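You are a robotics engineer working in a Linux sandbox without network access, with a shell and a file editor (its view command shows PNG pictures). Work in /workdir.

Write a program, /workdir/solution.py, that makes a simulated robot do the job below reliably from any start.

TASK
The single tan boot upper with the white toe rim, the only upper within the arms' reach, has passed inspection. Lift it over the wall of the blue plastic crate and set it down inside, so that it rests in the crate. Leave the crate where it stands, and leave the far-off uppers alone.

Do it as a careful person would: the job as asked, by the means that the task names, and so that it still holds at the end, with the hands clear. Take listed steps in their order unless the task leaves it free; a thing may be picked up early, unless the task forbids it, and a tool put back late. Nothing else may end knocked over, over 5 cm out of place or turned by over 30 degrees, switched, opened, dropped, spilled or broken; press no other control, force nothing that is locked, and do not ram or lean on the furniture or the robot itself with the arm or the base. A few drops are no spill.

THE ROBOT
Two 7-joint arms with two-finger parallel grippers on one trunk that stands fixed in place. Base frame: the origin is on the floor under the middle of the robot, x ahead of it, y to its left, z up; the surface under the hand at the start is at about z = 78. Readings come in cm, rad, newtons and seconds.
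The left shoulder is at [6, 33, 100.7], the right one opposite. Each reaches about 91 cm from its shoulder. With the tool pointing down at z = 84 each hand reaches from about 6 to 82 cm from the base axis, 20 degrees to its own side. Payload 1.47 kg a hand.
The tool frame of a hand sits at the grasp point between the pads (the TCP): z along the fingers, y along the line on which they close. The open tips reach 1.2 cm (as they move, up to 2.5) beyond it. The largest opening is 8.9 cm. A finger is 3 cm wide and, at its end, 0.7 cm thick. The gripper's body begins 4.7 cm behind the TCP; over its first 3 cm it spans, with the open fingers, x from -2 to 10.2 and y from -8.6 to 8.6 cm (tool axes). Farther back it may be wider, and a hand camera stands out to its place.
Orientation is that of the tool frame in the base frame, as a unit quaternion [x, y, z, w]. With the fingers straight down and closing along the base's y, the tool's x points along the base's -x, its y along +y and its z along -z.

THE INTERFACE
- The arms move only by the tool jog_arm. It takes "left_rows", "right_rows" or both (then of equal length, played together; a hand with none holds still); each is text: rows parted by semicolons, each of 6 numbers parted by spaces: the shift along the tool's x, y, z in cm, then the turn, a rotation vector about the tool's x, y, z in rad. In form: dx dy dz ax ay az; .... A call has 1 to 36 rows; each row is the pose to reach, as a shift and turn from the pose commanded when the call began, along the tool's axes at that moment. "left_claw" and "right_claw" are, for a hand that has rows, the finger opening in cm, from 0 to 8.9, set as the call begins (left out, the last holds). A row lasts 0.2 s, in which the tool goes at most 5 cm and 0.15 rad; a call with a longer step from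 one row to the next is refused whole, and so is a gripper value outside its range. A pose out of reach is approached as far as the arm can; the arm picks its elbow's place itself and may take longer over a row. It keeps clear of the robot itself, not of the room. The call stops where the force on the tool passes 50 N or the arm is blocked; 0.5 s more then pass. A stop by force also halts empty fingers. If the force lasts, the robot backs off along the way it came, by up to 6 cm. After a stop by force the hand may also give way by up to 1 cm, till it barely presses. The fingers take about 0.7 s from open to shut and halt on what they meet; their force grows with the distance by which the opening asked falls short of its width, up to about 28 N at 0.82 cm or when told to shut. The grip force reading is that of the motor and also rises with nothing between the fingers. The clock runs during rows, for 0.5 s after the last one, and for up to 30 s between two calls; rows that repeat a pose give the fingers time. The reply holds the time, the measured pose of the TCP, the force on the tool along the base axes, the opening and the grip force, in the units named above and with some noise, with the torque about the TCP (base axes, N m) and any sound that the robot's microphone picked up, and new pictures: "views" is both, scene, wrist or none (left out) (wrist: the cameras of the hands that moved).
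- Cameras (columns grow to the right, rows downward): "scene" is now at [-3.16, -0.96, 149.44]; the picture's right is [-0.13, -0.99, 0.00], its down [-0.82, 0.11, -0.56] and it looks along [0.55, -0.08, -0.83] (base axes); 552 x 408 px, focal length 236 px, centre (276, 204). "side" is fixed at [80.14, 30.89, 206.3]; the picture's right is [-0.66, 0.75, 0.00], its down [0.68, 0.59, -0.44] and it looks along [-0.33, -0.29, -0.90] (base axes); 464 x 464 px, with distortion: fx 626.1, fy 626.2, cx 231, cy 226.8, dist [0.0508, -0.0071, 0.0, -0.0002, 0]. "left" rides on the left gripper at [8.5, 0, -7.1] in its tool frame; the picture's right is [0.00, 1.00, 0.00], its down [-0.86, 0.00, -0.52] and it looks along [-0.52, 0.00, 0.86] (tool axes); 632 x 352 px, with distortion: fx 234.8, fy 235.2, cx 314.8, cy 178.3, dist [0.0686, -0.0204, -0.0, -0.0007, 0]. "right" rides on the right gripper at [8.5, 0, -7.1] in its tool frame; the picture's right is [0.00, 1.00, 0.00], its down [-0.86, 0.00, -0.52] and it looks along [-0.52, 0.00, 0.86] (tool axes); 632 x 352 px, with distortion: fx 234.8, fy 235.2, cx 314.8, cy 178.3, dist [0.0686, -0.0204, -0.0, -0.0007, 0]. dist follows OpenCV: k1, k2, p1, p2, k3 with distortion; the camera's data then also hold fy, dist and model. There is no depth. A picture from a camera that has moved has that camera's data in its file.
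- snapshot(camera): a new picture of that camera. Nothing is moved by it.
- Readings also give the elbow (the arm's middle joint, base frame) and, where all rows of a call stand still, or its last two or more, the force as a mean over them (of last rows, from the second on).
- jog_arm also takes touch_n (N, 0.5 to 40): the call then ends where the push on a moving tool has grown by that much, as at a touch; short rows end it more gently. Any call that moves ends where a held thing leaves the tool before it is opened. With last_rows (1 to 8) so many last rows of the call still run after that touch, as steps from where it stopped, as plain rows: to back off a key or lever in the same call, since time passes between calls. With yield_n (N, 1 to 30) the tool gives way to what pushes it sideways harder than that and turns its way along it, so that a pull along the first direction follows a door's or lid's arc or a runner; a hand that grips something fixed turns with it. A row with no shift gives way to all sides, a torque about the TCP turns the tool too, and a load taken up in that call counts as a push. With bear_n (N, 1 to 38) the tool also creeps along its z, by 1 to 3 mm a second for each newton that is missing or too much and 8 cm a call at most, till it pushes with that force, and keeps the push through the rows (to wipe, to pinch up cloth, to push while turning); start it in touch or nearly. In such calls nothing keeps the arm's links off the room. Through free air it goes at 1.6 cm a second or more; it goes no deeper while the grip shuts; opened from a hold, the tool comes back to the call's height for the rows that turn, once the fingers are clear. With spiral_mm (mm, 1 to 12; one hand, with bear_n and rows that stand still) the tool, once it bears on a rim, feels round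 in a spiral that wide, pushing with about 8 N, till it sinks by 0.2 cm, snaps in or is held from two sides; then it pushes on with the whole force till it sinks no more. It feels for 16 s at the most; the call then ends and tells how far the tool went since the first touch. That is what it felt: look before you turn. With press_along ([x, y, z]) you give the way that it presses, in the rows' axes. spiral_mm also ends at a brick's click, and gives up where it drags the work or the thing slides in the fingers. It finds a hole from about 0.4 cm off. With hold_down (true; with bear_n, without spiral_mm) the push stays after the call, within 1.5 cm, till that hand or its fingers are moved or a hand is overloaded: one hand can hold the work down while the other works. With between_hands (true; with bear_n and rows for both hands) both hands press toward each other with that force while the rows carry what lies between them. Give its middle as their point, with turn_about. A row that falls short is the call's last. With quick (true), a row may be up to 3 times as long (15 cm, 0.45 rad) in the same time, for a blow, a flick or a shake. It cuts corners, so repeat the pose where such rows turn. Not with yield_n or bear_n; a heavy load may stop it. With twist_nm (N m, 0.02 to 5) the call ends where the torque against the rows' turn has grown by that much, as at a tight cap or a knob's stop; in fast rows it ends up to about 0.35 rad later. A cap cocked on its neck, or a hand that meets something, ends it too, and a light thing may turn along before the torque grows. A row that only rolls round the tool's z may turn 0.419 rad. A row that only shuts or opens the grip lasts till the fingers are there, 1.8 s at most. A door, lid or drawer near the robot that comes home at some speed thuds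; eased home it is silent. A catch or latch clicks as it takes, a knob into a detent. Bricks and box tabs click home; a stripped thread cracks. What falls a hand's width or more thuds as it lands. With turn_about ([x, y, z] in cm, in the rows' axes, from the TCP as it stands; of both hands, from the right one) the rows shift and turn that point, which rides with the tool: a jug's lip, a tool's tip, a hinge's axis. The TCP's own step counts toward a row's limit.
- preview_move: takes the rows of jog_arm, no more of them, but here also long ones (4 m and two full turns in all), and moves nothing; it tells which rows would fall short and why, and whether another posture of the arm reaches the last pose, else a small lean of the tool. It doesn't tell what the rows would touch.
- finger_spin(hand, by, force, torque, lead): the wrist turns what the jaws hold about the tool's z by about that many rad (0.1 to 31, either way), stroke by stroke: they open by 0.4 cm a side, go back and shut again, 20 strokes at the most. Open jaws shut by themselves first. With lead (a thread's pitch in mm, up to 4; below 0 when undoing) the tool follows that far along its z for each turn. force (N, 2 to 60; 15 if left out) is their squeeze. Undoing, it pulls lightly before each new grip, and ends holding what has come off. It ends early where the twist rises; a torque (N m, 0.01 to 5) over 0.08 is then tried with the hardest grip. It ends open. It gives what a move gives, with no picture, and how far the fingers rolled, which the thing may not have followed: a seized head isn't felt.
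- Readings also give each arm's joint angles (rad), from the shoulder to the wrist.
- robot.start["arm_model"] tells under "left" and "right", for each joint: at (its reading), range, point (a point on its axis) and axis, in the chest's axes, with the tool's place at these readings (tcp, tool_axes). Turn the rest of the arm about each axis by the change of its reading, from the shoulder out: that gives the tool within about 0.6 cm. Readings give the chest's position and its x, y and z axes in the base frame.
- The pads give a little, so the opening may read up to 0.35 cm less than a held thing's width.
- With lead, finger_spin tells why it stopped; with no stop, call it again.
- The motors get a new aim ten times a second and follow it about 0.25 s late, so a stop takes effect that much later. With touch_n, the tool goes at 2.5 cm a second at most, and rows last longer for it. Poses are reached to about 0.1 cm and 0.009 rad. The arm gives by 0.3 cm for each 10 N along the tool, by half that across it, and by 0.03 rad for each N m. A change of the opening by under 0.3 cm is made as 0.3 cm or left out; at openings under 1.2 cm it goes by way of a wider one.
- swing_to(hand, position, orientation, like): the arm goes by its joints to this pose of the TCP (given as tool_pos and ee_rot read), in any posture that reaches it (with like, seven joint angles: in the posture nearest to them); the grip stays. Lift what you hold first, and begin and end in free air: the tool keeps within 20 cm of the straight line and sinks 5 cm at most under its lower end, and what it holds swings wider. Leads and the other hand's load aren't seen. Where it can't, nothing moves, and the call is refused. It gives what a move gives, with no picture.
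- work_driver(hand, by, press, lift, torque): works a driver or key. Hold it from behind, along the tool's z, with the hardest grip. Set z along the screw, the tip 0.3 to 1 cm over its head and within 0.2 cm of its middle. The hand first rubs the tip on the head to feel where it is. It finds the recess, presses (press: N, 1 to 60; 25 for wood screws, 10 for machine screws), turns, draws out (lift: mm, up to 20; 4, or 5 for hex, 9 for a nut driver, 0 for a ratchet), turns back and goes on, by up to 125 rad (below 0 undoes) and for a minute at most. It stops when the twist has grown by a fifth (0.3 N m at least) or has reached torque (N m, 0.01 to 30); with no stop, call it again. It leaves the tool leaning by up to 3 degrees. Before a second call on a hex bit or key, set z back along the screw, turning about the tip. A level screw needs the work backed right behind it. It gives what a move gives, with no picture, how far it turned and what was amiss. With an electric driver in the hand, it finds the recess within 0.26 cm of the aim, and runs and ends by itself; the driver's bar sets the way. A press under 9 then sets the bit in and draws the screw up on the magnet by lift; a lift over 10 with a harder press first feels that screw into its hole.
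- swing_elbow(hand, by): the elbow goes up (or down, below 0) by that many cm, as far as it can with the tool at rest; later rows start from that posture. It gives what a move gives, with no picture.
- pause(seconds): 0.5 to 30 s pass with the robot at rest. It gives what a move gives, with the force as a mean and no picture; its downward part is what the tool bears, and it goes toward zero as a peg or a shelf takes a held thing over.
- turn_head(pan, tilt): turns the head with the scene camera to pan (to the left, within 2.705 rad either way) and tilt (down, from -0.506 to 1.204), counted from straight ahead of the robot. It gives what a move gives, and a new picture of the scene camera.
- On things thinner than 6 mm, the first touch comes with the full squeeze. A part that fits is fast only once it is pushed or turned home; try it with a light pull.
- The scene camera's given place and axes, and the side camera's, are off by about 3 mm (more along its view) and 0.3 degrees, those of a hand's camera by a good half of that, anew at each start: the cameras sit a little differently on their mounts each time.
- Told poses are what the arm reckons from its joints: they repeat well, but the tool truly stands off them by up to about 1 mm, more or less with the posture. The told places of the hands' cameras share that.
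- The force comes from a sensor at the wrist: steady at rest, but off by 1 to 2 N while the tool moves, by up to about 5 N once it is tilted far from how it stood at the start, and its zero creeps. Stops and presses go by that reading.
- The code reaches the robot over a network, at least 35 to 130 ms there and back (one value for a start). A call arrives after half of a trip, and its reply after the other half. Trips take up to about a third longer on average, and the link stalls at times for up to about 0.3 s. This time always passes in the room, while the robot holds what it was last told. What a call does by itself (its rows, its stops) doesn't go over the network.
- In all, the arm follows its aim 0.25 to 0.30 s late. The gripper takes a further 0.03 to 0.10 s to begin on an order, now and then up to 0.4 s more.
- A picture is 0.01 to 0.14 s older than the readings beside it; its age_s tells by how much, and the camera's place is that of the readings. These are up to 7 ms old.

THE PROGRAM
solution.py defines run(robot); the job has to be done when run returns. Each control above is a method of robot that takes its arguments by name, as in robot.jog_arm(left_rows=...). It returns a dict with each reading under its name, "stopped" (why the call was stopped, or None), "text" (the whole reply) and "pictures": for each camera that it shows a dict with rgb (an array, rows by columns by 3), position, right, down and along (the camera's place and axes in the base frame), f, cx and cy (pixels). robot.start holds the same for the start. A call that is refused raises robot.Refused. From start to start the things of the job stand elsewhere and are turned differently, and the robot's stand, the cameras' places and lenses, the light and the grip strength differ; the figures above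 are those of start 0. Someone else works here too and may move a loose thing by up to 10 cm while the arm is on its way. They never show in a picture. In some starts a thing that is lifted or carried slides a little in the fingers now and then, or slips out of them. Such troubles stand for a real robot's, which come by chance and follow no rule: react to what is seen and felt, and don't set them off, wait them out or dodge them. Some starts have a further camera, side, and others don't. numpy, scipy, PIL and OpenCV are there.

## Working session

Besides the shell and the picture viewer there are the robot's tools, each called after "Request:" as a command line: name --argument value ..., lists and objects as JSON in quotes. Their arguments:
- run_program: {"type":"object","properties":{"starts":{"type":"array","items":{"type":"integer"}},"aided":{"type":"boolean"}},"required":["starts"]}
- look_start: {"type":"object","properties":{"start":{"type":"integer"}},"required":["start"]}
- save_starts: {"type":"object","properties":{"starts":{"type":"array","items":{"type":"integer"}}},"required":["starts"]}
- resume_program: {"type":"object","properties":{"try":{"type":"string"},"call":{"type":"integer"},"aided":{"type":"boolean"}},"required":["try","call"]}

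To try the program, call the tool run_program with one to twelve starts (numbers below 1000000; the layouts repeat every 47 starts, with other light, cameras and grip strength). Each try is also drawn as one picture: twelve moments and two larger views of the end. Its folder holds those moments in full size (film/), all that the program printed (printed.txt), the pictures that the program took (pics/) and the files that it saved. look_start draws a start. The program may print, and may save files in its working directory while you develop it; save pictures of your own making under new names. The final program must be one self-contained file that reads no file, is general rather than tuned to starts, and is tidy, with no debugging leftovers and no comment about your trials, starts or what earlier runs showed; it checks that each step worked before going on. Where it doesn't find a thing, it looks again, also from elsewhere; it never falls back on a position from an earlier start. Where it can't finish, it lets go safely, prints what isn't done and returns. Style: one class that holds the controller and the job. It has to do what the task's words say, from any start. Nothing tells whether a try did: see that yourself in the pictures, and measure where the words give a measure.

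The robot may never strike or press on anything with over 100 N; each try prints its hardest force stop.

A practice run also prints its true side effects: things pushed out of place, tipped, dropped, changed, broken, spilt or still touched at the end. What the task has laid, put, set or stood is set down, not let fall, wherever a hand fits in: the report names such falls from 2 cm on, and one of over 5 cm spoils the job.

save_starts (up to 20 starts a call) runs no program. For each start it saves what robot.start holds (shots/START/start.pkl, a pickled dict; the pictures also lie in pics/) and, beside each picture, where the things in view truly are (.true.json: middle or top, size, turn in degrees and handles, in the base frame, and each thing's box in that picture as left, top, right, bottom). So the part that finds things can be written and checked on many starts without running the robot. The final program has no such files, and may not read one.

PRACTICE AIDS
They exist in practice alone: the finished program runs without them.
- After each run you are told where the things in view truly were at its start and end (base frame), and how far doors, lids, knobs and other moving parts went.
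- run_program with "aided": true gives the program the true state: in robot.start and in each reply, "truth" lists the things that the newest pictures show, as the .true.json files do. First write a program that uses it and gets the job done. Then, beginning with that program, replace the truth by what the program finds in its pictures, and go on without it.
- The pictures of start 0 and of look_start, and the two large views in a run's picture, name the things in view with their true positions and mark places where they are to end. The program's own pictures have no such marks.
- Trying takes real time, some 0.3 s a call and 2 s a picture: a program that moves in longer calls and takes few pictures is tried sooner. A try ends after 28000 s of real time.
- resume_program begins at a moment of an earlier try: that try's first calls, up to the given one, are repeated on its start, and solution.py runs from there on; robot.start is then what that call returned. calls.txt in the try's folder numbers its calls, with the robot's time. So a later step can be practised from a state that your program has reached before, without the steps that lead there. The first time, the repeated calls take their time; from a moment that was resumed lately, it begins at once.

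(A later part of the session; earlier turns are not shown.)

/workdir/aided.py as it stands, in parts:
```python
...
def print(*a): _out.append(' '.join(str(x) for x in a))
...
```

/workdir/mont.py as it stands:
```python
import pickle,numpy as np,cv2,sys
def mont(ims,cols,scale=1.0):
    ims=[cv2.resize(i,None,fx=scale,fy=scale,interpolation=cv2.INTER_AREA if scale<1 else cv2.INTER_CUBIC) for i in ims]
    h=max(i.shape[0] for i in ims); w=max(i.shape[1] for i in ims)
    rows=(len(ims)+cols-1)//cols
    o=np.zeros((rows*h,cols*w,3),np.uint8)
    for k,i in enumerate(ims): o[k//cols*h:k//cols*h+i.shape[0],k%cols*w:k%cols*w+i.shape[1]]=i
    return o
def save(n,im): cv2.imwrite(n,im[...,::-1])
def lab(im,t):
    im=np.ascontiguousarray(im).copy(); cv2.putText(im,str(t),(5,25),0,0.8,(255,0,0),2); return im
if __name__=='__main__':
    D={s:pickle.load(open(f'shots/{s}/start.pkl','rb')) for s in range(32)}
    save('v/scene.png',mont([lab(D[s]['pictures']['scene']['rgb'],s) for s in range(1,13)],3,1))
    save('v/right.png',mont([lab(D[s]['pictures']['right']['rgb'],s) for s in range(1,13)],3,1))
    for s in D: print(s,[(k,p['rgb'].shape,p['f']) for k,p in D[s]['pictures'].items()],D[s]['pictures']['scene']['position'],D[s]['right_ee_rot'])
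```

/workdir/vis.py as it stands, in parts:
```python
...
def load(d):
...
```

View /workdir/runs/021_start43/film.png

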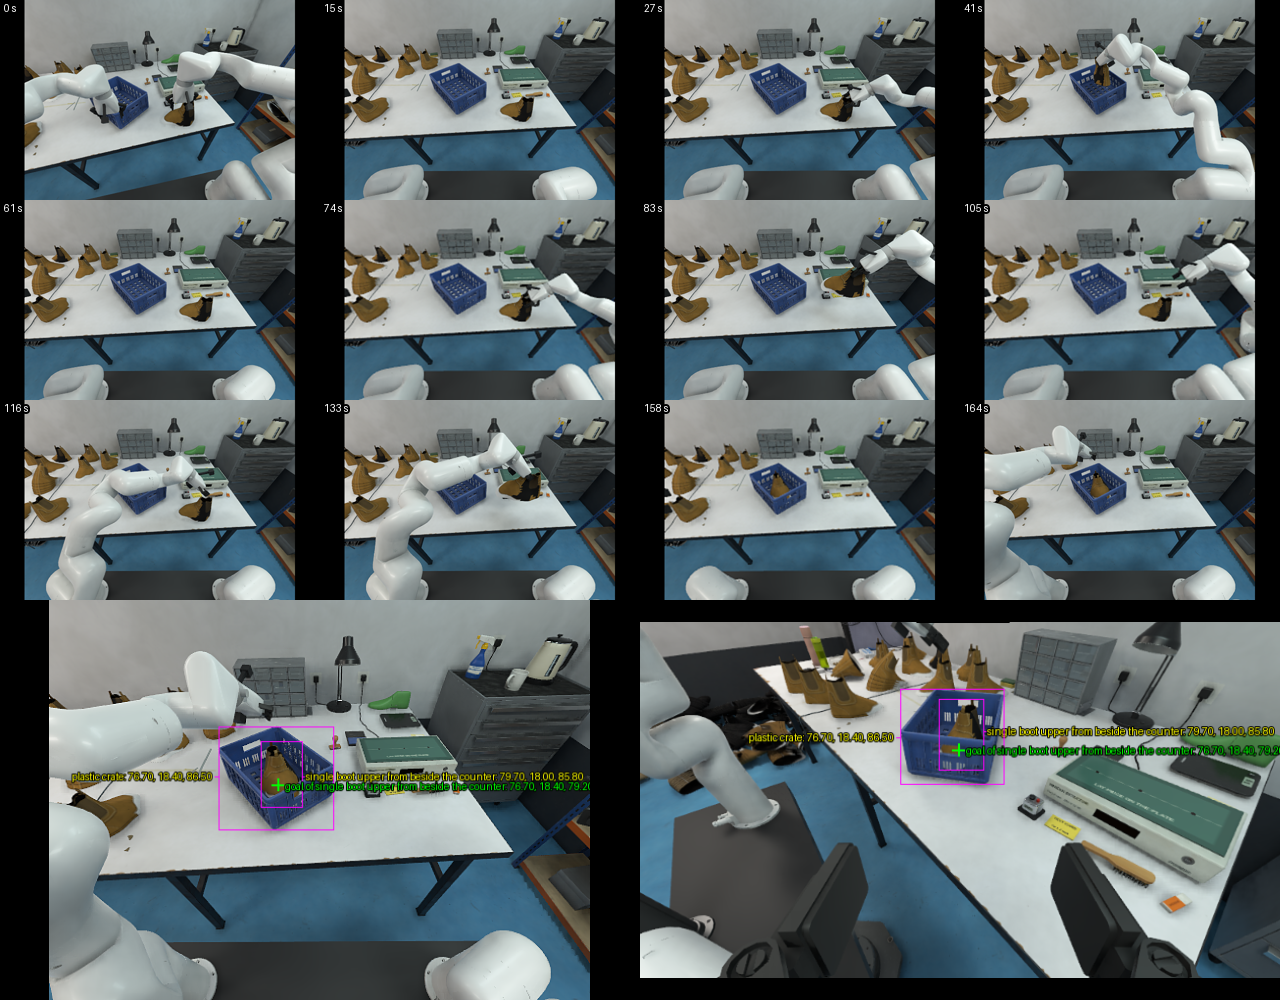

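```bash
cd /workdir && sed -n 1,380p solution.py
```

```text
"""Lift the single boot upper over the wall of the blue crate and set it down inside.

The upper and the crate are found by fitting their outlines to the pictures of the head
camera and both hand cameras. The hand, the grip and the place in the crate are chosen
together, for reach and for room. Lengths are in cm, angles in rad, poses 4 x 4 matrices.
"""
import itertools

import cv2
import numpy as np
from scipy import ndimage
from scipy.spatial.transform import Rotation

UP = np.array([0.0, 0.0, 1.0])
TABLE, FLOOR, RIM = 78.0, 79.2, 95.0      # heights: table top, crate's floor, crate's rim
OUTER, INNER = np.array([20.0, 15.0]), np.array([18.1, 13.1])   # crate's half sizes
HEADROOM = 3.5                            # between the carried upper and the rim
ATTEMPTS = 6

SIDE = {"left": 1, "right": -1}
SHOULDER = {hand: np.array([6.0, 33.0 * side, 100.7]) for hand, side in SIDE.items()}
REACH = 64.0                              # from shoulder to wrist, arm all but straight
OPEN = 8.9
LEATHER = (0.06, 1.6)                     # what shut jaws read with the upper between them

# The upper's own frame: x to the toe, z up, the origin on the ground under the collar.
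# Level sections: height, x of the back, widest part and front, half width, taper.
SECTIONS = [(0.3, -8.1, 0.4, 11.0, 8.3, 0.25), (2.2, -7.7, 1.0, 15.6, 8.4, 0.25),
            (5.0, -7.2, 1.1, 10.2, 6.9, 0.20), (8.0, -6.5, 0.6, 6.2, 5.2, 0.10),
            (11.5, -5.3, 0.0, 4.3, 3.6, 0.00), (14.5, -5.4, 0.0, 3.8, 2.5, -0.20)]
TOE_RIM = [(17.8, 0.0, 0.0), (15.5, 4.5, 0.0), (15.5, -4.5, 0.0)]
MIDDLE = np.array([1.0, 0.0, 6.6])
RESTING_ROLLS = (0.0, 1.85, -1.85)        # it stands, or lies on either side
# Where it can be pinched: the point, the way in, the closing line, the jaws' opening,
# and the turn by which it sags when it hangs from there.
SITES = [((-0.4, 0.0, 13.2), (0.0, 0.0, -1.0), (0.0, 1.0, 0.0), OPEN, (-0.1, 0.12, -0.3)),
         ((0.7, 7.2, 3.0), (0.0, -0.47, 0.88), (0.0, 0.88, 0.47), 7.0, (0.0, 0.0, 0.0)),
         ((0.7, -7.2, 3.0), (0.0, 0.47, 0.88), (0.0, -0.88, 0.47), 7.0, (0.0, 0.0, 0.0))]


def outline():
    """The upper's sections as rings of points."""
    angle = np.linspace(0, 2 * np.pi, 20, endpoint=False)
    cos, sin = np.cos(angle), np.sin(angle)
    return np.array([np.c_[wide + np.where(cos > 0, front - wide, wide - back) * cos,
                           half * sin * (1 - taper * abs(cos)), np.full(len(cos), z)]
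                     for z, back, wide, front, half, taper in SECTIONS])


RINGS = outline()
SLICES = np.concatenate([RINGS[:-1], RINGS[1:]], axis=1)
SKIN = np.vstack([*RINGS, TOE_RIM])
BOX = np.array([(x * (OUTER[0] - inset), y * (OUTER[1] - inset), z) for x in (-1, 1)
                for y in (-1, 1) for inset, z in ((0.8, TABLE), (0.3, RIM))])


def pose_of(position=(0, 0, 0), turn=(0, 0, 0)):
    pose = np.eye(4)
    pose[:3, :3], pose[:3, 3] = Rotation.from_rotvec(turn).as_matrix(), position
    return pose


def apply(pose, points):
    return np.asarray(points) @ pose[:3, :3].T + pose[:3, 3]


def shifted(pose, shift):
    return pose_of(shift) @ pose


def turned(pose, turn, about):
    return pose_of(about, turn) @ pose_of(-np.asarray(about)) @ pose


def unit(vector):
    return vector / max(np.linalg.norm(vector), 1e-9)


def wrap(angle):
    return (angle + np.pi) % (2 * np.pi) - np.pi


def tool_pose(position, heading, tilt, roll=0.0):
    """Fingers down, camera toward the heading; tilt lifts the fingers that way."""
    return pose_of(position, Rotation.from_euler("ZYX", [heading, -tilt, np.pi + roll]).as_rotvec())


def tool_angles(hand, pose):
    """Heading, tilt and roll of a tool, the heading within the sweep of that wrist."""
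    heading, pitch, spin = Rotation.from_matrix(pose[:3, :3]).as_euler("ZYX")
    centre = -0.7 * SIDE[hand]
    return np.array([centre + wrap(heading - centre), -pitch, wrap(spin - np.pi)])


def stretch(hand, position, pose):
    """How far the wrist is from the shoulder, with the tool turned as in pose."""
    arm = position - 24.7 * pose[:3, 2] - SHOULDER[hand]
    along = arm @ pose[:3, 2]
    across = np.sqrt(np.maximum((arm * arm).sum(-1) - along ** 2, 0))
    return np.hypot(along, across - 7.6)


def strain(hand, position, pose):
    """The cost of a posture: it grows as the arm straightens, folds up or winds its wrist."""
    length = stretch(hand, position, pose)
    arm = position - SHOULDER[hand]
    wind = abs(tool_angles(hand, pose)[0] - np.arctan2(arm[..., 1], arm[..., 0]))
    cost = np.maximum(length - 56, 0) ** 2 / 20 + np.maximum(28 - length, 0) + 0.2 * wind ** 2
    return np.where((length > REACH) | (wind > 2.2), np.inf, cost)


def drawn_in(hand, pose, limit=REACH - 2):
    """The pose, moved level toward the shoulder as far as the reach asks."""
    inward = unit((SHOULDER[hand] - pose[:3, 3]) * (1, 1, 0))
    for _ in range(50):
        if stretch(hand, pose[:3, 3], pose) <= limit:
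            break
        pose = shifted(pose, inward)
    return pose


def gripper(opening):
    """Points on the outside of the gripper, in the tool frame."""
    tip, knuckle = opening / 2 + 0.7, opening / 2 + 4.2
    rows = [(1.5, tip, 1.2), (-1.5, tip, 1.2), (2, knuckle, -4.7), (-2, knuckle, -4.7),
            (2, knuckle, -7.7), (-2, knuckle, -7.7), (10.2, 2.5, -4.7), (-4, 3, -9), (-4.5, 3, -15)]
    return np.array([(x, side * y, z) for x, y, z in rows for side in (-1, 1)])


def project(view, points):
    local = (points - view["at"]) @ view["axes"]
    return local[..., :2] / np.maximum(local[..., 2:], 2.0) * view["focal"] + view["centre"]


def sample(view, image, points, outside=0):
    """The image's values where the points are seen."""
    column, row = np.moveaxis(project(view, points), -1, 0)
    return ndimage.map_coordinates(image, [row, column], order=0, cval=outside)


def silhouette(pieces, shape):
    """The mask covered by convex pieces, each given by its points in the picture."""
    mask = np.zeros(shape, np.uint8)
    for piece in np.round(np.clip(pieces, -1500, 1500) * 16).astype(np.int32):
        cv2.fillConvexPoly(mask, cv2.convexHull(piece), 1, cv2.LINE_8, 4)
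    return mask


def covered(view, image, pieces):
    """The sum of the image over the silhouette of convex pieces in the room."""
    seen = project(view, pieces)
    low = np.maximum(np.floor(seen.min((0, 1))), 0).astype(int)
    high = np.minimum(np.ceil(seen.max((0, 1))) + 1, image.shape[::-1]).astype(int)
    if (high <= low).any():
        return 0.0
    window = image[low[1]:high[1], low[0]:high[0]]
    mask = silhouette(seen - low, window.shape)
    return cv2.mean(window, mask)[0] * cv2.countNonZero(mask)


def climb(score, pose, about, steps, rounds):
    """Shift and turn a pose, in ever smaller steps, while its score grows."""
    best = score(pose)
    moves = [sign * move for move in np.diag(steps) if move.any() for sign in (1, -1)]
    for size in 0.5 ** np.arange(rounds):
        for _ in range(10):
            before = best
            for move in moves:
                trial = shifted(turned(pose, size * move[3:], apply(pose, about)), size * move[:3])
                value = score(trial)
                if value > best:
                    best, pose = value, trial
            if best == before:
                break
    return best, pose


class Packer:
    """The controller and the job. A step that goes wrong raises RuntimeError."""

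    def __init__(self, robot):
        self.robot = robot
        self.state = dict(robot.start)
        self.views = []
        self.crate = None
        self.upper = None
        self.others = None      # places of the far-off uppers, at the table's left end
        self.grip = None        # the grip in use, from shutting the jaws till opening them
        self.turns = dict.fromkeys(SIDE, 0)     # how often each hand has gone for the upper

    # ---- moving

    def command(self, name, **arguments):
        try:
            reply = getattr(self.robot, name)(**arguments)
        except self.robot.Refused as refusal:
            raise RuntimeError(f"{name} was refused: {refusal}") from refusal
        self.state.update(reply)
        return reply

    def tool(self, hand):
        turn = Rotation.from_quat(self.state[f"{hand}_ee_rot"]).as_rotvec()
        return pose_of(self.state[f"{hand}_tool_pos"], turn)

    @staticmethod
    def between(hand, start, goal, step, turn):
        """Poses from start to goal, at most a step and a turn apart."""
        first = np.r_[start[:3, 3], tool_angles(hand, start)]
        change = np.r_[goal[:3, 3], tool_angles(hand, goal)] - first
        count = int(max(np.linalg.norm(change[:3]) / step, np.linalg.norm(change[3:]) / turn)) + 1
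        values = first + np.outer(np.arange(1, count + 1) / count, change)
        return [tool_pose(value[:3], *value[3:]) for value in values]

    def rows(self, hand, poses):
        steps = np.linalg.inv(self.tool(hand)) @ np.array(poses)
        rows = np.c_[steps[:, :3, 3], Rotation.from_matrix(steps[:, :3, :3]).as_rotvec()]
        return {f"{hand}_rows": ";".join(" ".join(f"{v:.4f}" for v in row) for row in rows)}

    def jog(self, hand, goal, step=4.0, **options):
        """Move toward the goal and tell by how much the tool fell short of it."""
        poses = self.between(hand, self.tool(hand), goal, step, min(0.035 * step, 0.1))
        for first in range(0, len(poses), 28):
            rows = self.rows(hand, poses[first:first + 28])
            if self.command("jog_arm", **rows, **options)["stopped"]:
                break
        return np.linalg.norm(self.tool(hand)[:3, 3] - goal[:3, 3])

    def move(self, hand, goal, step=4.0, **options):
        if self.jog(hand, goal, step, **options) > 1.5:
            raise RuntimeError(f"the {hand} hand didn't get there: {self.state['stopped']}")

    def jaws(self, hand, opening):
        still = ";".join(["0 0 0 0 0 0"] * 5)
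        self.command("jog_arm", **{f"{hand}_rows": still, f"{hand}_claw": opening})

    def reachable(self, hand, goals):
        stops = [self.tool(hand), *goals]
        poses = [pose for start, goal in zip(stops, goals)
                 for pose in self.between(hand, start, goal, 25.0, 0.6)]
        return "every row is in reach" in self.command("preview_move", **self.rows(hand, poses))["text"]

    def rise(self, hand, height=RIM + 13):
        """Bring an empty hand above everything on the table."""
        tool = self.tool(hand)
        if tool[2, 3] < height - 1:
            self.jog(hand, drawn_in(hand, shifted(tool, (height - tool[2, 3]) * UP), REACH - 0.5), 2.5)

    def park(self, hand):
        """Put a hand out of the way, with its camera on the middle of the table."""
        goal = tool_pose((26, 46 * SIDE[hand], 122), -0.9 * SIDE[hand], 1.35)
        if np.allclose(self.tool(hand), goal, atol=0.5):
            return
        self.rise(hand)
        if self.jog(hand, goal) > 3 and not self.state["stopped"]:
            self.command("swing_to", hand=hand, position=goal[:3, 3].tolist(),
                         orientation=Rotation.from_matrix(goal[:3, :3]).as_quat().tolist())

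    def make_room(self, hand):
        for other in SIDE:
            if other != hand:
                self.park(other)

    # ---- seeing

    def look(self):
        self.views = [self.read(camera, self.command("snapshot", camera=camera)["pictures"][camera])
                      for camera in ("scene", *SIDE)]

    def read(self, camera, picture):
        """Balance a picture on the white table, straighten it and sort its pixels by colour."""
        image = cv2.GaussianBlur(picture["rgb"].astype(np.float32), (0, 0), 0.7)
        whiteness = image.min(2)
        image /= image[whiteness >= np.percentile(whiteness, 88)].mean(0)
        image = np.dstack([image, np.ones_like(whiteness)])
        view = {"at": np.array(picture["position"], float),
                "axes": np.column_stack([picture["right"], picture["down"], picture["along"]]),
                "focal": np.array([picture["f"], picture.get("fy", picture["f"])]),
                "centre": np.array([picture["cx"], picture["cy"]])}
        if "dist" in picture:
            lens = np.vstack([np.c_[np.diag(view["focal"]), view["centre"]], UP])
            image = cv2.undistort(image, lens, np.array(picture["dist"], float))
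        red, green, blue, seen = np.moveaxis(image, 2, 0)
        low, high = image[..., :3].min(2), image[..., :3].max(2)
        view["light"] = low > 0.55
        view["tan"] = ((red > 0.13) & (red < 0.72) & (blue < 0.62 * red)
                       & (abs(green - 0.75 * red) < 0.15 * red))
        view["blue"] = (blue > 0.14) & (blue > 1.45 * red) & (green - red < 0.45 * (blue - red))
        black = (high < 0.3) & (blue < 1.45 * red + 0.03)
        fringe = ndimage.binary_dilation(black | view["tan"], np.ones((3, 3)))
        view["dark"] = fringe & (low < 0.75) & ~view["tan"] & ~view["blue"]
        view["hidden"] = (seen < 0.99) | self.arms_mask(camera, view, seen.shape)
        if camera in SIDE:
            fingers = int(view["centre"][1] + 0.11 * view["focal"][1])
            view["hidden"][fingers:] |= view["dark"][fingers:]
        return view

    def arms_mask(self, camera, view, shape):
        mask = np.zeros(shape, np.uint8)
        for hand in SIDE.keys() - {camera}:
            wrist, palm = apply(self.tool(hand), [(0, 0, -27), (0, 0, -6)])
            joints = [SHOULDER[hand], np.array(self.state[f"{hand}_elbow"]), wrist, palm]
            for point in np.vstack([np.linspace(a, b, 9) for a, b in zip(joints, joints[1:])]):
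                depth = (point - view["at"]) @ view["axes"][:, 2]
                if depth > 10:
                    centre = tuple(int(v) for v in project(view, point))
                    cv2.circle(mask, centre, int(7 * view["focal"][0] / depth), 1, -1)
        return mask > 0

    def scorer(self, images, near, pieces):
        """A function that rates a pose by the evidence under its silhouettes, in square cm."""
        ranges = np.array([np.linalg.norm(near - view["at"]) for view in self.views])
        shares = np.minimum(1, 40 / ranges)
        weights = shares / shares.sum() * (ranges / [view["focal"][0] for view in self.views]) ** 2

        def score(pose):
            solid = np.maximum(apply(pose, pieces), (-np.inf, -np.inf, TABLE))
            return sum(weight * covered(view, image, solid)
                       for weight, view, image in zip(weights, self.views, images))
        return score

    def heaps(self, images, width, least):
        """Places over the table where the evidence of all the views heaps up, best first."""
        grid = np.stack(np.meshgrid(np.arange(24, 116, 2.0), np.arange(-64, 100, 2.0),
                                    np.arange(TABLE + 2, RIM + 8, 2.0), indexing="ij"), -1)
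        votes = np.array([sample(view, image, grid) for view, image in zip(self.views, images)])
        solid = (votes.min(0) > -0.3) & (votes.max(0) > 0.9)
        mass = ndimage.gaussian_filter((solid * np.maximum(votes.sum(0), 0)).sum(2), width / 2)
        peaks = (mass == ndimage.maximum_filter(mass, width + 1)) & (mass > least)
        return list(grid[:, :, 2][peaks][np.argsort(-mass[peaks])])

    def find_crate(self):
        """Fit the crate to the blue pixels; while the arms hide it, it stays as last seen."""
        images = [np.select([view["hidden"] | view["tan"] | view["dark"], view["blue"]], [-0.02, 1], -0.4)
                  .astype(np.float32) for view in self.views]
        places = self.heaps(images, 12, 1.0)[:2]
        if not places:
            return
        seeds = [pose_of(place * (1, 1, 0), yaw * UP) for place in places
                 for yaw in np.arange(0, np.pi, np.pi / 6)]
        if self.crate is not None:
            seeds.append(self.crate)
        score = self.scorer(images, places[0], BOX[None])
        fits = [climb(score, seed, (0, 0, 0), (4, 4, 0, 0, 0, 0.25), 2) for seed in seeds]
        value, crate = climb(score, max(fits, key=lambda fit: fit[0])[1], (0, 0, 0), (1, 1, 0, 0, 0, 0.06), 3)
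        if value > 300:
            self.crate = crate

    def upper_evidence(self):
        """Per view, how much each pixel speaks for the upper; the crate may be hiding it."""
        images = []
        for view in self.views:
            crate = silhouette(project(view, apply(self.crate, BOX[None])), view["tan"].shape) > 0
            images.append(np.select([view["tan"], view["hidden"], view["dark"], crate],
                                    [1, 0, 0.4, -0.25], -1).astype(np.float32))
        return images

    def doubt(self, pose):
        """What speaks against a pose, in square cm: the upper hangs from the jaws or has support."""
        if self.grip is not None:
            slide = apply(pose, self.grip["site"]) - apply(self.upper, self.grip["site"])
            swing = 3 - (pose[:3, :3] * self.upper[:3, :3]).sum()
            return 4 * max(np.linalg.norm(slide) - 1, 0) + 30 * swing
        skin = apply(pose, SKIN)
        inset = self.inset(skin)
        on_wall = inset.min() < -4 and inset.max() > 2
        return 12 if on_wall else 6 * max(skin[:, 2].min() - FLOOR - 0.5, 0)

    def fit_upper(self, images, seeds):
        """The score and the best pose near one of the seeds; the score is 0 for a poor likeness."""
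        near = apply(seeds[0], MIDDLE)
        evidence = self.scorer(images, near, SLICES)

        def score(pose):
            return evidence(pose) - self.doubt(pose)

        fits = [climb(score, seed, MIDDLE, (3, 3, 0, 0, 0, 0.3), 2) for seed in seeds]
        fits.sort(key=lambda fit: -fit[0])
        level, plain = climb(score, fits[0][1], MIDDLE, (1, 1, 0, 0, 0, 0.08), 3)
        value, pose = max((climb(score, fit[1], MIDDLE, (1.5, 1.5, 1.5, 0.15, 0.15, 0.15), 3)
                           for fit in fits[:4]), key=lambda fit: fit[0])
```

```bash
cd /workdir && sed -n 380,740p solution.py
```

```text
                           for fit in fits[:4]), key=lambda fit: fit[0])
        if plain[2, 2] > 0.999 and level > 0.93 * value:
            value, pose = level, plain
        most = self.scorer([abs(image) for image in images], near, SLICES)(pose)
        return (value if value > max(20, 0.4 * most) else 0), pose

    def table_share(self, place):
        """How much of what is seen round a place is the white table."""
        angle = np.linspace(0, 2 * np.pi, 48, endpoint=False)
        ring = np.c_[place[0] + 16 * np.cos(angle), place[1] + 16 * np.sin(angle), np.full(48, TABLE)]
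        seen = np.array([sample(view, ~view["hidden"], ring) for view in self.views])
        light = np.array([sample(view, view["light"], ring) for view in self.views])
        return ((light & seen).any(0) | ~seen.any(0) | (self.inset(ring, OUTER) > 0)).mean()

    def ruled_out(self, place):
        """Whether a place is off the table or among the uppers that are to be left alone."""
        if self.inset(place, OUTER) > 0:
            return False
        return (place[0] < 28 or np.hypot(*place[:2]) > 85 or self.table_share(place) < 0.5
                or any(np.linalg.norm(place - other) < 25 for other in self.others))

    def find_upper(self):
        """Take the best fit, with a slight preference for one that follows on from the last."""
        images = self.upper_evidence()
        places = self.heaps(images, 8, 0.8)
        if self.others is None:
            self.others = [place for place in places if np.hypot(*place[:2]) > 80 and place[1] > 45]
        fits = []
        if self.upper is not None:
            value, pose = self.fit_upper(images, [self.upper])
            fits.append((1.1 * value, pose))
        for place in [place for place in places if not self.ruled_out(place)][:3]:
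            ground = FLOOR if self.inset(place) > 0 else TABLE
            seeds = []
            for roll, yaw in itertools.product(RESTING_ROLLS, np.arange(0, 2 * np.pi, np.pi / 6)):
                seed = pose_of(turn=yaw * UP) @ pose_of(turn=(roll, 0, 0))
                middle = np.r_[place[:2], ground + (5.0 if roll else MIDDLE[2])]
                seeds.append(shifted(seed, middle - apply(seed, MIDDLE)))
            fits.append(self.fit_upper(images, seeds))
        fits = [fit for fit in fits if fit[0] and not self.ruled_out(apply(fit[1], MIDDLE))]
        if fits:
            self.upper = max(fits, key=lambda fit: fit[0])[1]
        return bool(fits)

    def observe(self):
        self.look()
        self.find_crate()
        return self.crate is not None and self.find_upper()

    def look_down_on(self, place):
        hand = min(SIDE, key=lambda side: np.linalg.norm(place - SHOULDER[side]))
        outward = unit((place - SHOULDER[hand]) * (1, 1, 0))
        goal = tool_pose(np.r_[place[:2], RIM + 21] - 10 * outward, np.arctan2(outward[1], outward[0]), 0.8)
        self.make_room(hand)
        self.rise(hand)
        self.jog(hand, drawn_in(hand, goal))
        return self.observe()

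    def search(self):
        """Find both things, from the parking places or else from over the table."""
        for hand in SIDE:
            self.park(hand)
        self.command("turn_head", pan=0.0, tilt=0.8)
        if self.observe():
            middle = apply(self.upper, MIDDLE)
            if self.inset(middle) < -3 or self.look_down_on(middle):
                return True
        places = [] if self.crate is None else [self.crate[:3, 3] + TABLE * UP]
        places += [np.array([x, y, TABLE]) for x, y in ((50, -35), (55, 0), (55, 35), (80, -20))]
        return any(self.look_down_on(place) for place in places)

    # ---- planning

    def inset(self, points, half=INNER):
        """How far points lie inside the crate's walls, seen from above; below 0 outside."""
        return (half - abs(apply(np.linalg.inv(self.crate), points)[..., :2])).min(-1)

    def rests_in_crate(self):
        middle = apply(self.upper, MIDDLE)
        inside = self.inset(middle) > 2 and self.inset(apply(self.upper, SKIN)).min() > -4
        return inside and middle[2] < RIM - 5

    def clearance(self, points, inside):
        """How far points on one side of the crate's wall keep from it, sideways or above."""
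        sideways = self.inset(points) if inside else -self.inset(points, OUTER)
        return np.maximum(sideways, points[..., 2] - RIM).min(-1)

    def room(self, grip):
        """How far the open gripper keeps from the crate's wall where it pinches."""
        tool = grip["tool"]
        return self.clearance(apply(tool, gripper(grip["opening"])), self.inset(tool[:3, 3]) > -1)

    def grips(self):
        """All the ways to pinch the upper as it lies, cheapest first."""
        grips = []
        for site, way_in, line, opening, sag in SITES:
            point = apply(self.upper, site)
            way_in, line, sag = np.array([way_in, line, sag]) @ self.upper[:3, :3].T
            if way_in[2] > -0.2 or point[2] < TABLE + 6:
                continue
            across = np.arctan2(line[1], line[0])
            for hand, side, tilt, roll in itertools.product(
                    SIDE, (-1, 1), (0.0, 0.25, 0.45, 0.62, 0.8), (0.0, -0.2, 0.2, -0.4, 0.4)):
                tool = tool_pose(point, across + side * np.pi / 2, tilt, roll)
                bend = np.cross(line, tool[:3, 1]) * np.sign(line @ tool[:3, 1])
                bend = unit(bend) * np.arcsin(min(np.linalg.norm(bend), 1))
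                hanging = turned(self.upper, sag + bend, point)
                grip = {"hand": hand, "tool": tool, "opening": opening, "site": site,
                        "hover": shifted(tool, 8 * UP - 4 * tool[:3, 2]),
                        "resting": np.linalg.inv(tool) @ self.upper,
                        "hanging": np.linalg.inv(tool) @ hanging}
                gap = self.room(grip)
                top = self.lifted(grip, tool)
                pulled = np.r_[top[:2, 3] - point[:2], 0]
                rubs = pulled.any() and self.inset(apply(hanging, SKIN) + pulled, OUTER).max() > -1
                grip["cost"] = (strain(hand, np.array([point, grip["hover"][:3, 3]]), tool).max()
                                + (8 if sag.any() else 3) * np.linalg.norm(bend) + abs(tilt - 0.55)
                                + 2 * max(2 - gap, 0) ** 2 + 0.1 * np.linalg.norm(pulled) + 6 * rubs
                                + 0.5 * self.turns[hand])
                if np.isfinite(grip["cost"]) and gap > -0.5 and way_in @ tool[:3, 2] > 0.3:
                    grips.append(grip)
        return sorted(grips, key=lambda grip: grip["cost"])

    @staticmethod
    def climb_needed(grip, tool):
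        """How far the tool has to rise for the hanging upper to pass over the rim."""
        return RIM + HEADROOM - apply(tool @ grip["hanging"], SKIN)[:, 2].min()

    def lifted(self, grip, tool):
        return drawn_in(grip["hand"], shifted(tool, max(self.climb_needed(grip, tool), 0) * UP))

    def off_the_wall(self, grip):
        """The tool's pose with the upper just raised, and drawn back if it is near the crate."""
        load = np.vstack([apply(grip["tool"] @ grip[shape], SKIN) for shape in ("resting", "hanging")])
        shifts = np.array(list(itertools.product(range(-3, 4), range(-3, 4), [2])))
        gaps = -self.inset(load + shifts[:, None], OUTER).max(1)
        gains = np.minimum(gaps, 3) - 0.5 * np.linalg.norm(shifts[:, :2], axis=1)
        return shifted(grip["tool"], shifts[gains.argmax()])

    def berth(self, grip):
        """The cost and the tool's pose of the best place for the upper on the crate's floor."""
        hand, start = grip["hand"], grip["tool"]
        depth = start[2, 3] - max(apply(start @ grip["resting"], SKIN)[:, 2].min(), TABLE)
        start = shifted(start, (FLOOR + depth) * UP - start[:3, 3])
        rise = self.climb_needed(grip, start) * UP
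        load = np.vstack([apply(grip[shape], SKIN) for shape in ("resting", "hanging")])
        nudges = np.array(list(itertools.product(np.arange(-6, 6.1, 0.75), np.arange(-4, 4.1, 0.5))))
        best = (np.inf, None)
        for yaw in np.radians(np.arange(0, 360, 5)):
            local = pose_of(turn=yaw * UP) @ start
            extent = apply(local, load)[:, :2]
            low, high = extent.min(0), extent.max(0)
            room = INNER - (high - low) / 2 - abs(nudges)
            fits = room.min(1) > 0
            if not fits.any():
                continue
            tool = self.crate @ shifted(local, np.r_[-(low + high) / 2, 0])
            shifts = nudges[fits] @ self.crate[:3, :2].T
            gap = self.clearance(apply(tool, gripper(grip["opening"])) + shifts[:, None], True)
            places = tool[:3, 3] + shifts
            cost = (np.maximum(strain(hand, places, tool), strain(hand, places + rise, tool))
                    + (np.maximum(4 - room[fits], 0) ** 2).sum(1) / 2
                    + np.where(gap > 0, 2 * np.maximum(2 - gap, 0) ** 2, np.inf))
            if "goal" in grip:
                cost += 0.1 * np.linalg.norm(places - grip["goal"][:3, 3], axis=1)
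            if cost.min() < best[0]:
                best = (cost.min(), shifted(tool, shifts[cost.argmin()]))
        return best

    def staging_place(self, grip):
        """The tool's pose for setting the upper on bare table, within reach of both arms."""
        hand, tool = grip["hand"], grip["tool"]
        shifts = np.array(list(itertools.product(np.arange(-30, 31, 2.0), np.arange(-50, 51, 2.0), [0])))
        skin = apply(self.upper, SKIN)
        foot = np.c_[skin[:, :2], np.full(len(skin), TABLE)] + shifts[:, None]
        free = self.inset(foot, OUTER).max(1) < -3
        for view in self.views:
            things = [silhouette(project(view, pieces), view["light"].shape)
                      for pieces in (apply(self.upper, SKIN[None]), apply(self.crate, BOX[None]))]
            bare = view["light"] | view["hidden"] | ndimage.binary_dilation(sum(things), iterations=4)
            free &= sample(view, ndimage.binary_erosion(bare, iterations=2, border_value=1), foot, 1).all(1)
        places = tool[:3, 3] + shifts
        farthest = np.max([np.linalg.norm(places - shoulder, axis=1) for shoulder in SHOULDER.values()], 0)
        free &= np.linalg.norm(shifts, axis=1) > 5
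        cost = np.where(free, farthest + strain(hand, places, tool), np.inf)
        return shifted(tool, shifts[cost.argmin()]) if np.isfinite(cost.min()) else None

    def plan(self):
        """The best grip that an arm can carry through; failing that, one for a move on the table."""
        grips, totals = self.grips(), []
        for grip in grips:
            if len(totals) >= 8 and grip["cost"] > sorted(total for total, _ in totals)[7]:
                break
            cost, grip["goal"] = self.berth(grip)
            totals.append((grip["cost"] + cost, grip))
        for total, grip in sorted(totals, key=lambda entry: entry[0])[:8]:
            if np.isfinite(total) and self.workable(grip):
                return dict(grip, staging=False)
        for grip in grips[:4]:
            grip["goal"] = self.staging_place(grip)
            if grip["goal"] is not None and self.workable(grip):
                return dict(grip, staging=True)
        raise RuntimeError("neither arm can take the upper where it lies")

    def workable(self, grip):
        tool, goal = grip["tool"], grip["goal"]
        above = shifted(goal, self.climb_needed(grip, goal) * UP)
        return self.reachable(grip["hand"], [grip["hover"], tool, self.lifted(grip, tool), above, goal])

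    # ---- the job

    def approach(self):
        """Bring open jaws round the upper, following it if it turns out to be elsewhere."""
        for _ in range(5):
            grip = self.plan()
            hand = grip["hand"]
            self.turns[hand] += 1
            self.make_room(hand)
            self.rise(hand, grip["hover"][2, 3] - 2)
            self.move(hand, grip["hover"], **{f"{hand}_claw": grip["opening"]})
            shift = self.drift(grip)
            if np.linalg.norm(shift) < 2.5 and self.room(grip) > -1:
                tool = grip["tool"] = shifted(grip["tool"], shift)
                self.move(hand, shifted(tool, 6 * UP - 3 * tool[:3, 2]), 2.0, touch_n=10)
                self.move(hand, tool, 1.5, touch_n=10)
                if np.linalg.norm(self.drift(grip)[:2]) < 2.5:
                    return grip
                self.withdraw(hand)
                self.drift(grip)
        raise RuntimeError("the upper doesn't keep still")

    def drift(self, grip):
        """Look again and tell how far the place to pinch is from where the grip has it."""
        if not self.observe() or self.rests_in_crate():
            raise RuntimeError("the upper isn't where it was")
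        tool = self.upper @ np.linalg.inv(grip["resting"])
        aligned = tool[:3, 1] @ grip["tool"][:3, 1] > 0.95
        return tool[:3, 3] - grip["tool"][:3, 3] if aligned else np.full(3, np.inf)

    def withdraw(self, hand):
        tool = self.tool(hand)
        self.jog(hand, drawn_in(hand, shifted(tool, 8 * UP - 4 * tool[:3, 2]), REACH), 1.5)

    def holding(self):
        return LEATHER[0] < self.state[f"{self.grip['hand']}_opening"] < LEATHER[1]

    def pick_up(self, grip):
        hand, tool = grip["hand"], self.off_the_wall(grip)
        self.grip = grip
        self.jaws(hand, 0.0)
        if not self.holding():
            raise RuntimeError("the jaws missed the upper")
        for goal in (tool, shifted(tool, 5 * UP), self.lifted(grip, tool)):
            self.move(hand, goal, 2.0)
        self.check_load()

    def check_load(self):
        """See that the upper is in the jaws, how it hangs there, and where the crate is now."""
        if not self.holding():
            raise RuntimeError("the upper has slipped out")
        grip, tool = self.grip, self.tool(self.grip["hand"])
        self.look()
        self.find_crate()
        self.upper = tool @ grip["hanging"]
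        value, pose = self.fit_upper(self.upper_evidence(), [self.upper])
        if value:
            grip["hanging"] = np.linalg.inv(tool) @ pose

    def carry_over(self, goal):
        """Take the upper to above the goal, higher than the rim all the way."""
        grip, hand = self.grip, self.grip["hand"]
        if self.climb_needed(grip, self.tool(hand)) > 1:
            self.move(hand, self.lifted(grip, self.tool(hand)), 2.0)
        self.move(hand, self.lifted(grip, goal), 2.5)

    def lower(self, goal):
        """Lower the upper till something bears it, and tell whether that is the ground."""
        hand = self.grip["hand"]
        self.jog(hand, shifted(goal, -1.2 * UP), 0.8, touch_n=5)
        return apply(self.tool(hand) @ self.grip["hanging"], SKIN)[:, 2].min() < FLOOR + 3

    def put_in_crate(self):
        """Bring the upper over its place, and lower it once a look from there agrees."""
        grip = self.grip
        for attempt in range(6):
            _, goal = self.berth(grip)
            if goal is None:
                raise RuntimeError("the crate is out of reach with this grip")
            there = np.linalg.norm((goal - self.tool(grip["hand"]))[:2, 3]) < 4
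            grip["goal"] = goal
            self.carry_over(goal)
            if attempt and there:
                if self.lower(goal):
                    return
                self.carry_over(goal)
            self.check_load()
        raise RuntimeError("the upper doesn't go down into the crate")

    def put_on_table(self, goal):
        if np.linalg.norm((goal - self.tool(self.grip["hand"]))[:2, 3]) > 2:
            self.carry_over(goal)
            self.move(self.grip["hand"], shifted(goal, 6 * UP), 2.0)
        if not self.lower(goal):
            raise RuntimeError("the upper met something on the way down")

    def let_go(self):
        grip, self.grip = self.grip, None
        self.upper = self.tool(grip["hand"]) @ grip["resting"]
        self.jaws(grip["hand"], grip["opening"])
        self.withdraw(grip["hand"])

    def transfer(self):
        grip = self.approach()
        self.pick_up(grip)
        if grip["staging"]:
            self.put_on_table(grip["goal"])
        else:
            self.put_in_crate()
        self.let_go()

    def recover(self):
        """Empty the hand safely: an upper that is still held goes back where it was taken."""
        if self.grip is None:
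            return
        try:
            if self.holding():
                self.put_on_table(self.grip["tool"])
        except RuntimeError as trouble:
            print(f"While putting the upper back: {trouble}.")
        self.let_go()

    def pack(self):
        """Move the upper, as often as it takes, till a fresh look finds it in the crate."""
        for attempts_left in range(ATTEMPTS, -1, -1):
            try:
                if not self.search():
                    return "Not done: the upper or the crate is nowhere to be seen on the table."
                if self.rests_in_crate():
                    return "Done: the upper rests in the crate."
                if attempts_left:
                    self.transfer()
            except RuntimeError as trouble:
                print(f"Starting over: {trouble}.")
                self.recover()
                self.upper = None
        return "Not done: the upper doesn't rest in the crate."

    def run(self):
        try:
            outcome = self.pack()
            for hand in SIDE:
                self.rise(hand)
        except RuntimeError as trouble:
            outcome = f"Not done: {trouble}."
        print(outcome)


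def run(robot):
    Packer(robot).run()
```

```bash
cd /workdir && ls runs/021_start43/pics | head -80; ls runs/021_start43/film; cat mk.sh; cat mkfinal.py; diff <(cat main.py) solution.py; ls
```

```text
000_left.json
000_left.png
000_right.json
000_right.png
000_scene.json
000_scene.png
000_side.json
000_side.png
007_scene.json
007_scene.png
008_scene.json
008_scene.png
009_left.json
009_left.png
010_right.json
010_right.png
013_scene.json
013_scene.png
014_left.json
014_left.png
015_right.json
015_right.png
019_scene.json
019_scene.png
020_left.json
020_left.png
021_right.json
021_right.png
027_scene.json
027_scene.png
028_left.json
028_left.png
029_right.json
029_right.png
032_scene.json
032_scene.png
033_left.json
033_left.png
034_right.json
034_right.png
046_scene.json
046_scene.png
047_scene.json
047_scene.png
048_left.json
048_left.png
049_right.json
049_right.png
053_scene.json
053_scene.png
054_left.json
054_left.png
055_right.json
055_right.png
059_scene.json
059_scene.png
060_left.json
060_left.png
061_right.json
061_right.png
067_scene.json
067_scene.png
068_left.json
068_left.png
069_right.json
069_right.png
082_scene.json
082_scene.png
083_scene.json
083_scene.png
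084_left.json
084_left.png
085_right.json
085_right.png
089_scene.json
089_scene.png
090_left.json
090_left.png
091_right.json
091_right.png
00_0s.png
01_15s.png
02_27s.png
03_41s.png
04_61s.png
05_74s.png
06_83s.png
07_105s.png
08_116s.png
09_133s.png
10_158s.png
11_164s.png
#!/bin/sh
cd /workdir && cat main.py devtail.py $1 > solution.py
import re
s=open('/workdir/main.py').read()
s=s.replace("    def note(self, *a): pass\n\n","")
s=re.sub(r"^ *self\.note\(.*\n","",s,flags=re.M)
s=s.replace("            cost, goal = self.berth(grip)\n","            _, goal = self.berth(grip)\n")
open('/workdir/solution.py','w').write(s)
384d383
<         self.note("fit", value, most, level, apply(pose, MIDDLE))
577d575
<             self.note("plan", total, grip)
649d646
<         self.note("hang", pose)
668,669c665
<             cost, goal = self.berth(grip)
<             self.note("berth", cost, goal)
---
>             _, goal = self.berth(grip)
739,740d734
< 
<     def note(self, *a): pass
T.npy
aided.py
base.py
col.py
crops.py
dbg.py
devtail.py
exp.py
final_candidate.py
fitcrate.py
fitshape.py
hull0.py
info.py
main.py
main_v1.py
mk.sh
mkfinal.py
mont.py
offline.py
pics
plantest.py
plantest2.py
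reach0.py
replay.py
runs
share.py
shots
showlog.py
solution.py
start0
t1.py
t_drop.py
t_move.py
v
vis.py
```

```bash
cd /workdir && cat devtail.py; cat showlog.py; python3 - <<'E'
import json,glob,numpy as np
for f in sorted(glob.glob('runs/021_start43/pics/*_right.json')):
    d=json.load(open(f)); print(f[-14:], np.round(d['position'],1), np.round(d['along'],2), np.round(d['right'],2))
E
python3 - <<'E'
import sys; sys.path.insert(0,'/workdir')
from mont import *
import glob
fs=['runs/021_start43/film/03_41s.png','runs/021_start43/pics/032_scene.png','runs/021_start43/pics/034_right.png','runs/021_start43/pics/033_left.png']
save('/workdir/v/s43.png',mont([cv2.imread('/workdir/'+f)[...,::-1] for f in fs],2,1.2))
E
```

```text
import pickle, traceback
np.set_printoptions(precision=1, suppress=True, linewidth=200)
def brief(x):
    if isinstance(x, dict): return f"{x['hand']} open{x['opening']} {brief(x['tool'])} -> {brief(x['goal']) if x.get('goal') is not None else None}"
    if isinstance(x, np.ndarray) and x.shape == (4, 4):
        return f"{x[:3,3]} ypr{Rotation.from_matrix(x[:3,:3]).as_euler('ZYX',degrees=True).round()}"
    if isinstance(x, float): return f"{x:.1f}"
    return str(x)
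class Dev(Packer):
    def __init__(s, robot):
        super().__init__(robot); s.f = open('log.txt', 'w'); s.pk = []; s.n = 0; s.calls = 0
    def note(s, *a):
        print('   ', *[brief(x) for x in a], file=s.f, flush=True)
    def command(s, name, **k):
        try: r = super().command(name, **k)
        except RuntimeError as e:
            s.note('REFUSED', e); raise
        s.calls += 1
        if name == 'snapshot':
            c = k['camera']; s.n += c == 'scene'
            s.pk.append((f'L{s.n}', c, r['pictures'][c], {a: b for a, b in s.state.items() if a not in ('pictures', 'arm_model')}))
        elif name == 'preview_move':
            if 'every row' not in r['text']: s.note('preview', r['text'])
        else:
            h = 'left' if ('left_rows' in k or k.get('hand') == 'left') else 'right'
            print(f"#{s.calls} t{r['t']:.0f} {name} {h} {np.array(r[h+'_tool_pos'])} {np.degrees(tool_angles(h, s.tool(h))).round()} F{np.array(r[h+'_contact_force'])} op {r[h+'_opening']} el{np.array(r[h+'_elbow']).round()} {(r['stopped'] or '')[:70]} {r.get('sound') or ''}", file=s.f, flush=True)
        return r
    def observe(s):
        ok = super().observe()
        s.note(f'L{s.n} observe', ok, 'crate', s.crate, 'upper', s.upper, apply(s.upper, MIDDLE) if s.upper is not None else None); return ok
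for nm in 'search approach pick_up check_load put_in_crate put_on_table lower let_go recover look_down_on'.split():
    def mk(nm):
        def f(s, *a, **k):
            print('==', nm, file=s.f, flush=True); return getattr(Packer, nm)(s, *a, **k)
        return f
    setattr(Dev, nm, mk(nm))
def run(robot):
    d = Dev(robot)
    if 'left_tool_pos' not in d.state: d.command('pause', seconds=0.5)
    try: d.run()
    except Exception: traceback.print_exc()
    finally: pickle.dump(d.pk, open('log.pkl', 'wb'))
import pickle,sys
from mont import *
L=pickle.load(open(sys.argv[1]+'/log.pkl','rb'))
sc=float(sys.argv[3]) if len(sys.argv)>3 else 1
if len(sys.argv)>4: L=[l for l in L if l[0] in sys.argv[4].split(',')]
save('v/log.png',mont([lab(p['rgb'][:352],str(t)+' '+c) for t,c,p,r in L],int(sys.argv[2]),sc))
000_right.json [ 32.5 -20.8 113.3] [ 0.52  0.   -0.85] [-0.  1. -0.]
010_right.json [ 23.  -49.9 132. ] [ 0.45  0.57 -0.69] [ 0.79 -0.62 -0.  ]
015_right.json [ 55.  -33.8 113.2] [ 0.02  0.25 -0.97] [ 1.   -0.07  0.  ]
021_right.json [ 55.  -30.7 102.3] [ 0.02  0.24 -0.97] [ 1.   -0.07  0.  ]
029_right.json [ 55.1 -30.8 124.9] [ 0.01  0.26 -0.97] [ 1.   -0.07 -0.  ]
034_right.json [ 70.8  13.3 122.4] [ 0.17  0.18 -0.97] [ 0.73 -0.69  0.  ]
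049_right.json [ 22.9 -50.  131.9] [ 0.45  0.57 -0.69] [ 0.78 -0.62 -0.  ]
055_right.json [ 55.  -33.4 113.2] [ 0.01  0.25 -0.97] [ 1.   -0.02  0.  ]
061_right.json [ 55.  -30.1 102.4] [ 0.    0.25 -0.97] [ 1.   -0.02 -0.  ]
069_right.json [ 55.2 -30.2 124.8] [-0.    0.26 -0.97] [ 1.   -0.02 -0.01]
085_right.json [ 22.9 -50.2 131.8] [ 0.45  0.57 -0.69] [ 0.78 -0.62  0.  ]
091_right.json [ 22.9 -50.2 131.8] [ 0.45  0.57 -0.69] [ 0.78 -0.62  0.  ]
097_right.json [ 22.9 -50.2 131.8] [ 0.45  0.57 -0.69] [ 0.78 -0.62  0.  ]
105_right.json [ 22.9 -50.2 131.8] [ 0.45  0.57 -0.69] [ 0.78 -0.62  0.  ]
109_right.json [ 22.9 -50.2 131.8] [ 0.45  0.57 -0.69] [ 0.78 -0.62  0.  ]
121_right.json [ 22.9 -50.2 131.8] [ 0.45  0.57 -0.69] [ 0.78 -0.62  0.  ]
125_right.json [ 22.9 -50.2 131.8] [ 0.45  0.57 -0.69] [ 0.78 -0.62  0.  ]
```

View /workdir/v/s43.png

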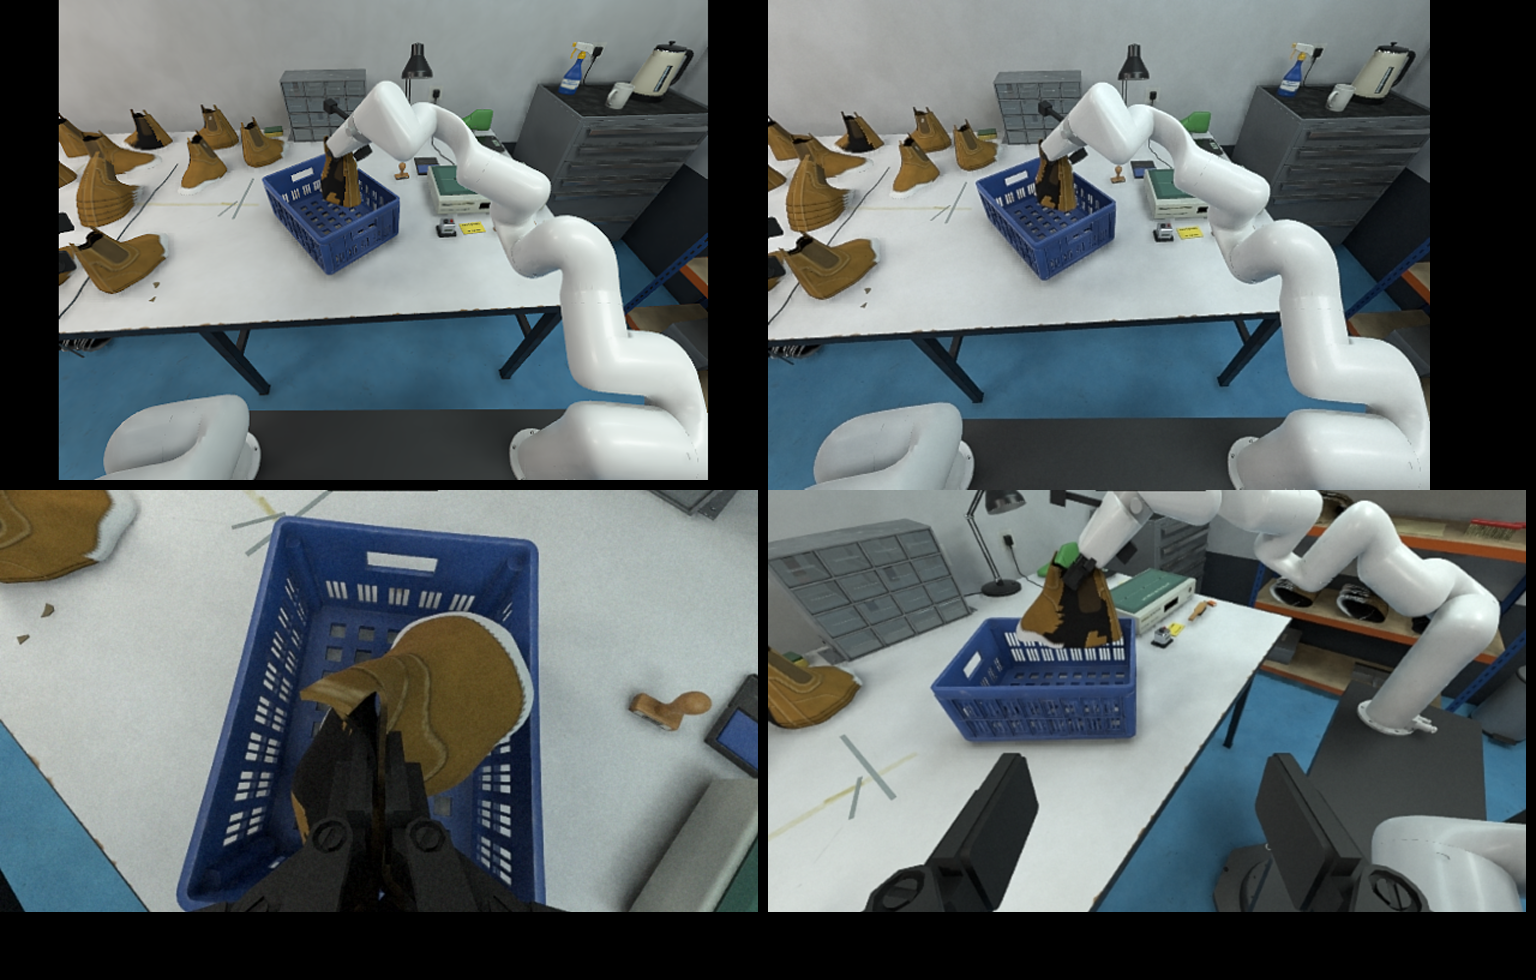

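```bash
cd /workdir && cp solution.py final_v2_15of15.py && ./mk.sh && md5sum solution.py final_v2_15of15.py
```

```text
ac63cc707b247cf0673f119a9839c4f5  solution.py
c7bc434df182636b735c0ef0a1073b3c  final_v2_15of15.py
```

Request:
run_program --starts '[43]'

```text
start 43: the program ran to its end; ended at 164 s after 101 calls; force stops 0; side effects: none; picture: runs/022_start43/film.png
truly, at the start (base frame, cm): single boot upper from beside the counter middle [55.0, -30.4, 84.6]; pass crate top [76.7, 18.4, 79.2], turned 39.0 degrees; plastic crate middle [76.7, 18.4, 86.5], turned 39.0 degrees; count key middle [73.0, -22.1, 83.1], slid to -0.0 (shut 0.0, open 0.5); zero key middle [73.1, -24.0, 83.1], slid to -0.0 (shut 0.0, open 0.5); tally counter middle [73.1, -22.9, 80.4], turned -87.0 degrees
truly, at the end (base frame, cm): single boot upper from beside the counter middle [79.1, 17.2, 85.8]; pass crate top [76.7, 18.4, 79.2], turned 39.0 degrees; plastic crate middle [76.7, 18.4, 86.5], turned 39.0 degrees
truly, parts that move: count key slides from 0 (shut) to 5 (open) mm: -0 at the start, -0 to -0 on the way, -0 at the end; zero key slides from 0 (shut) to 5 (open) mm: -0 at the start, -0 to -0 on the way, -0 at the end; detector power key slides from 0 (shut) to 2 (open) mm: -0 at the start, -0 to -0 on the way, -0 at the end
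Starting over: the right hand didn't get there: None.
Starting over: the right hand didn't get there: None.
Done: the upper rests in the crate.
```

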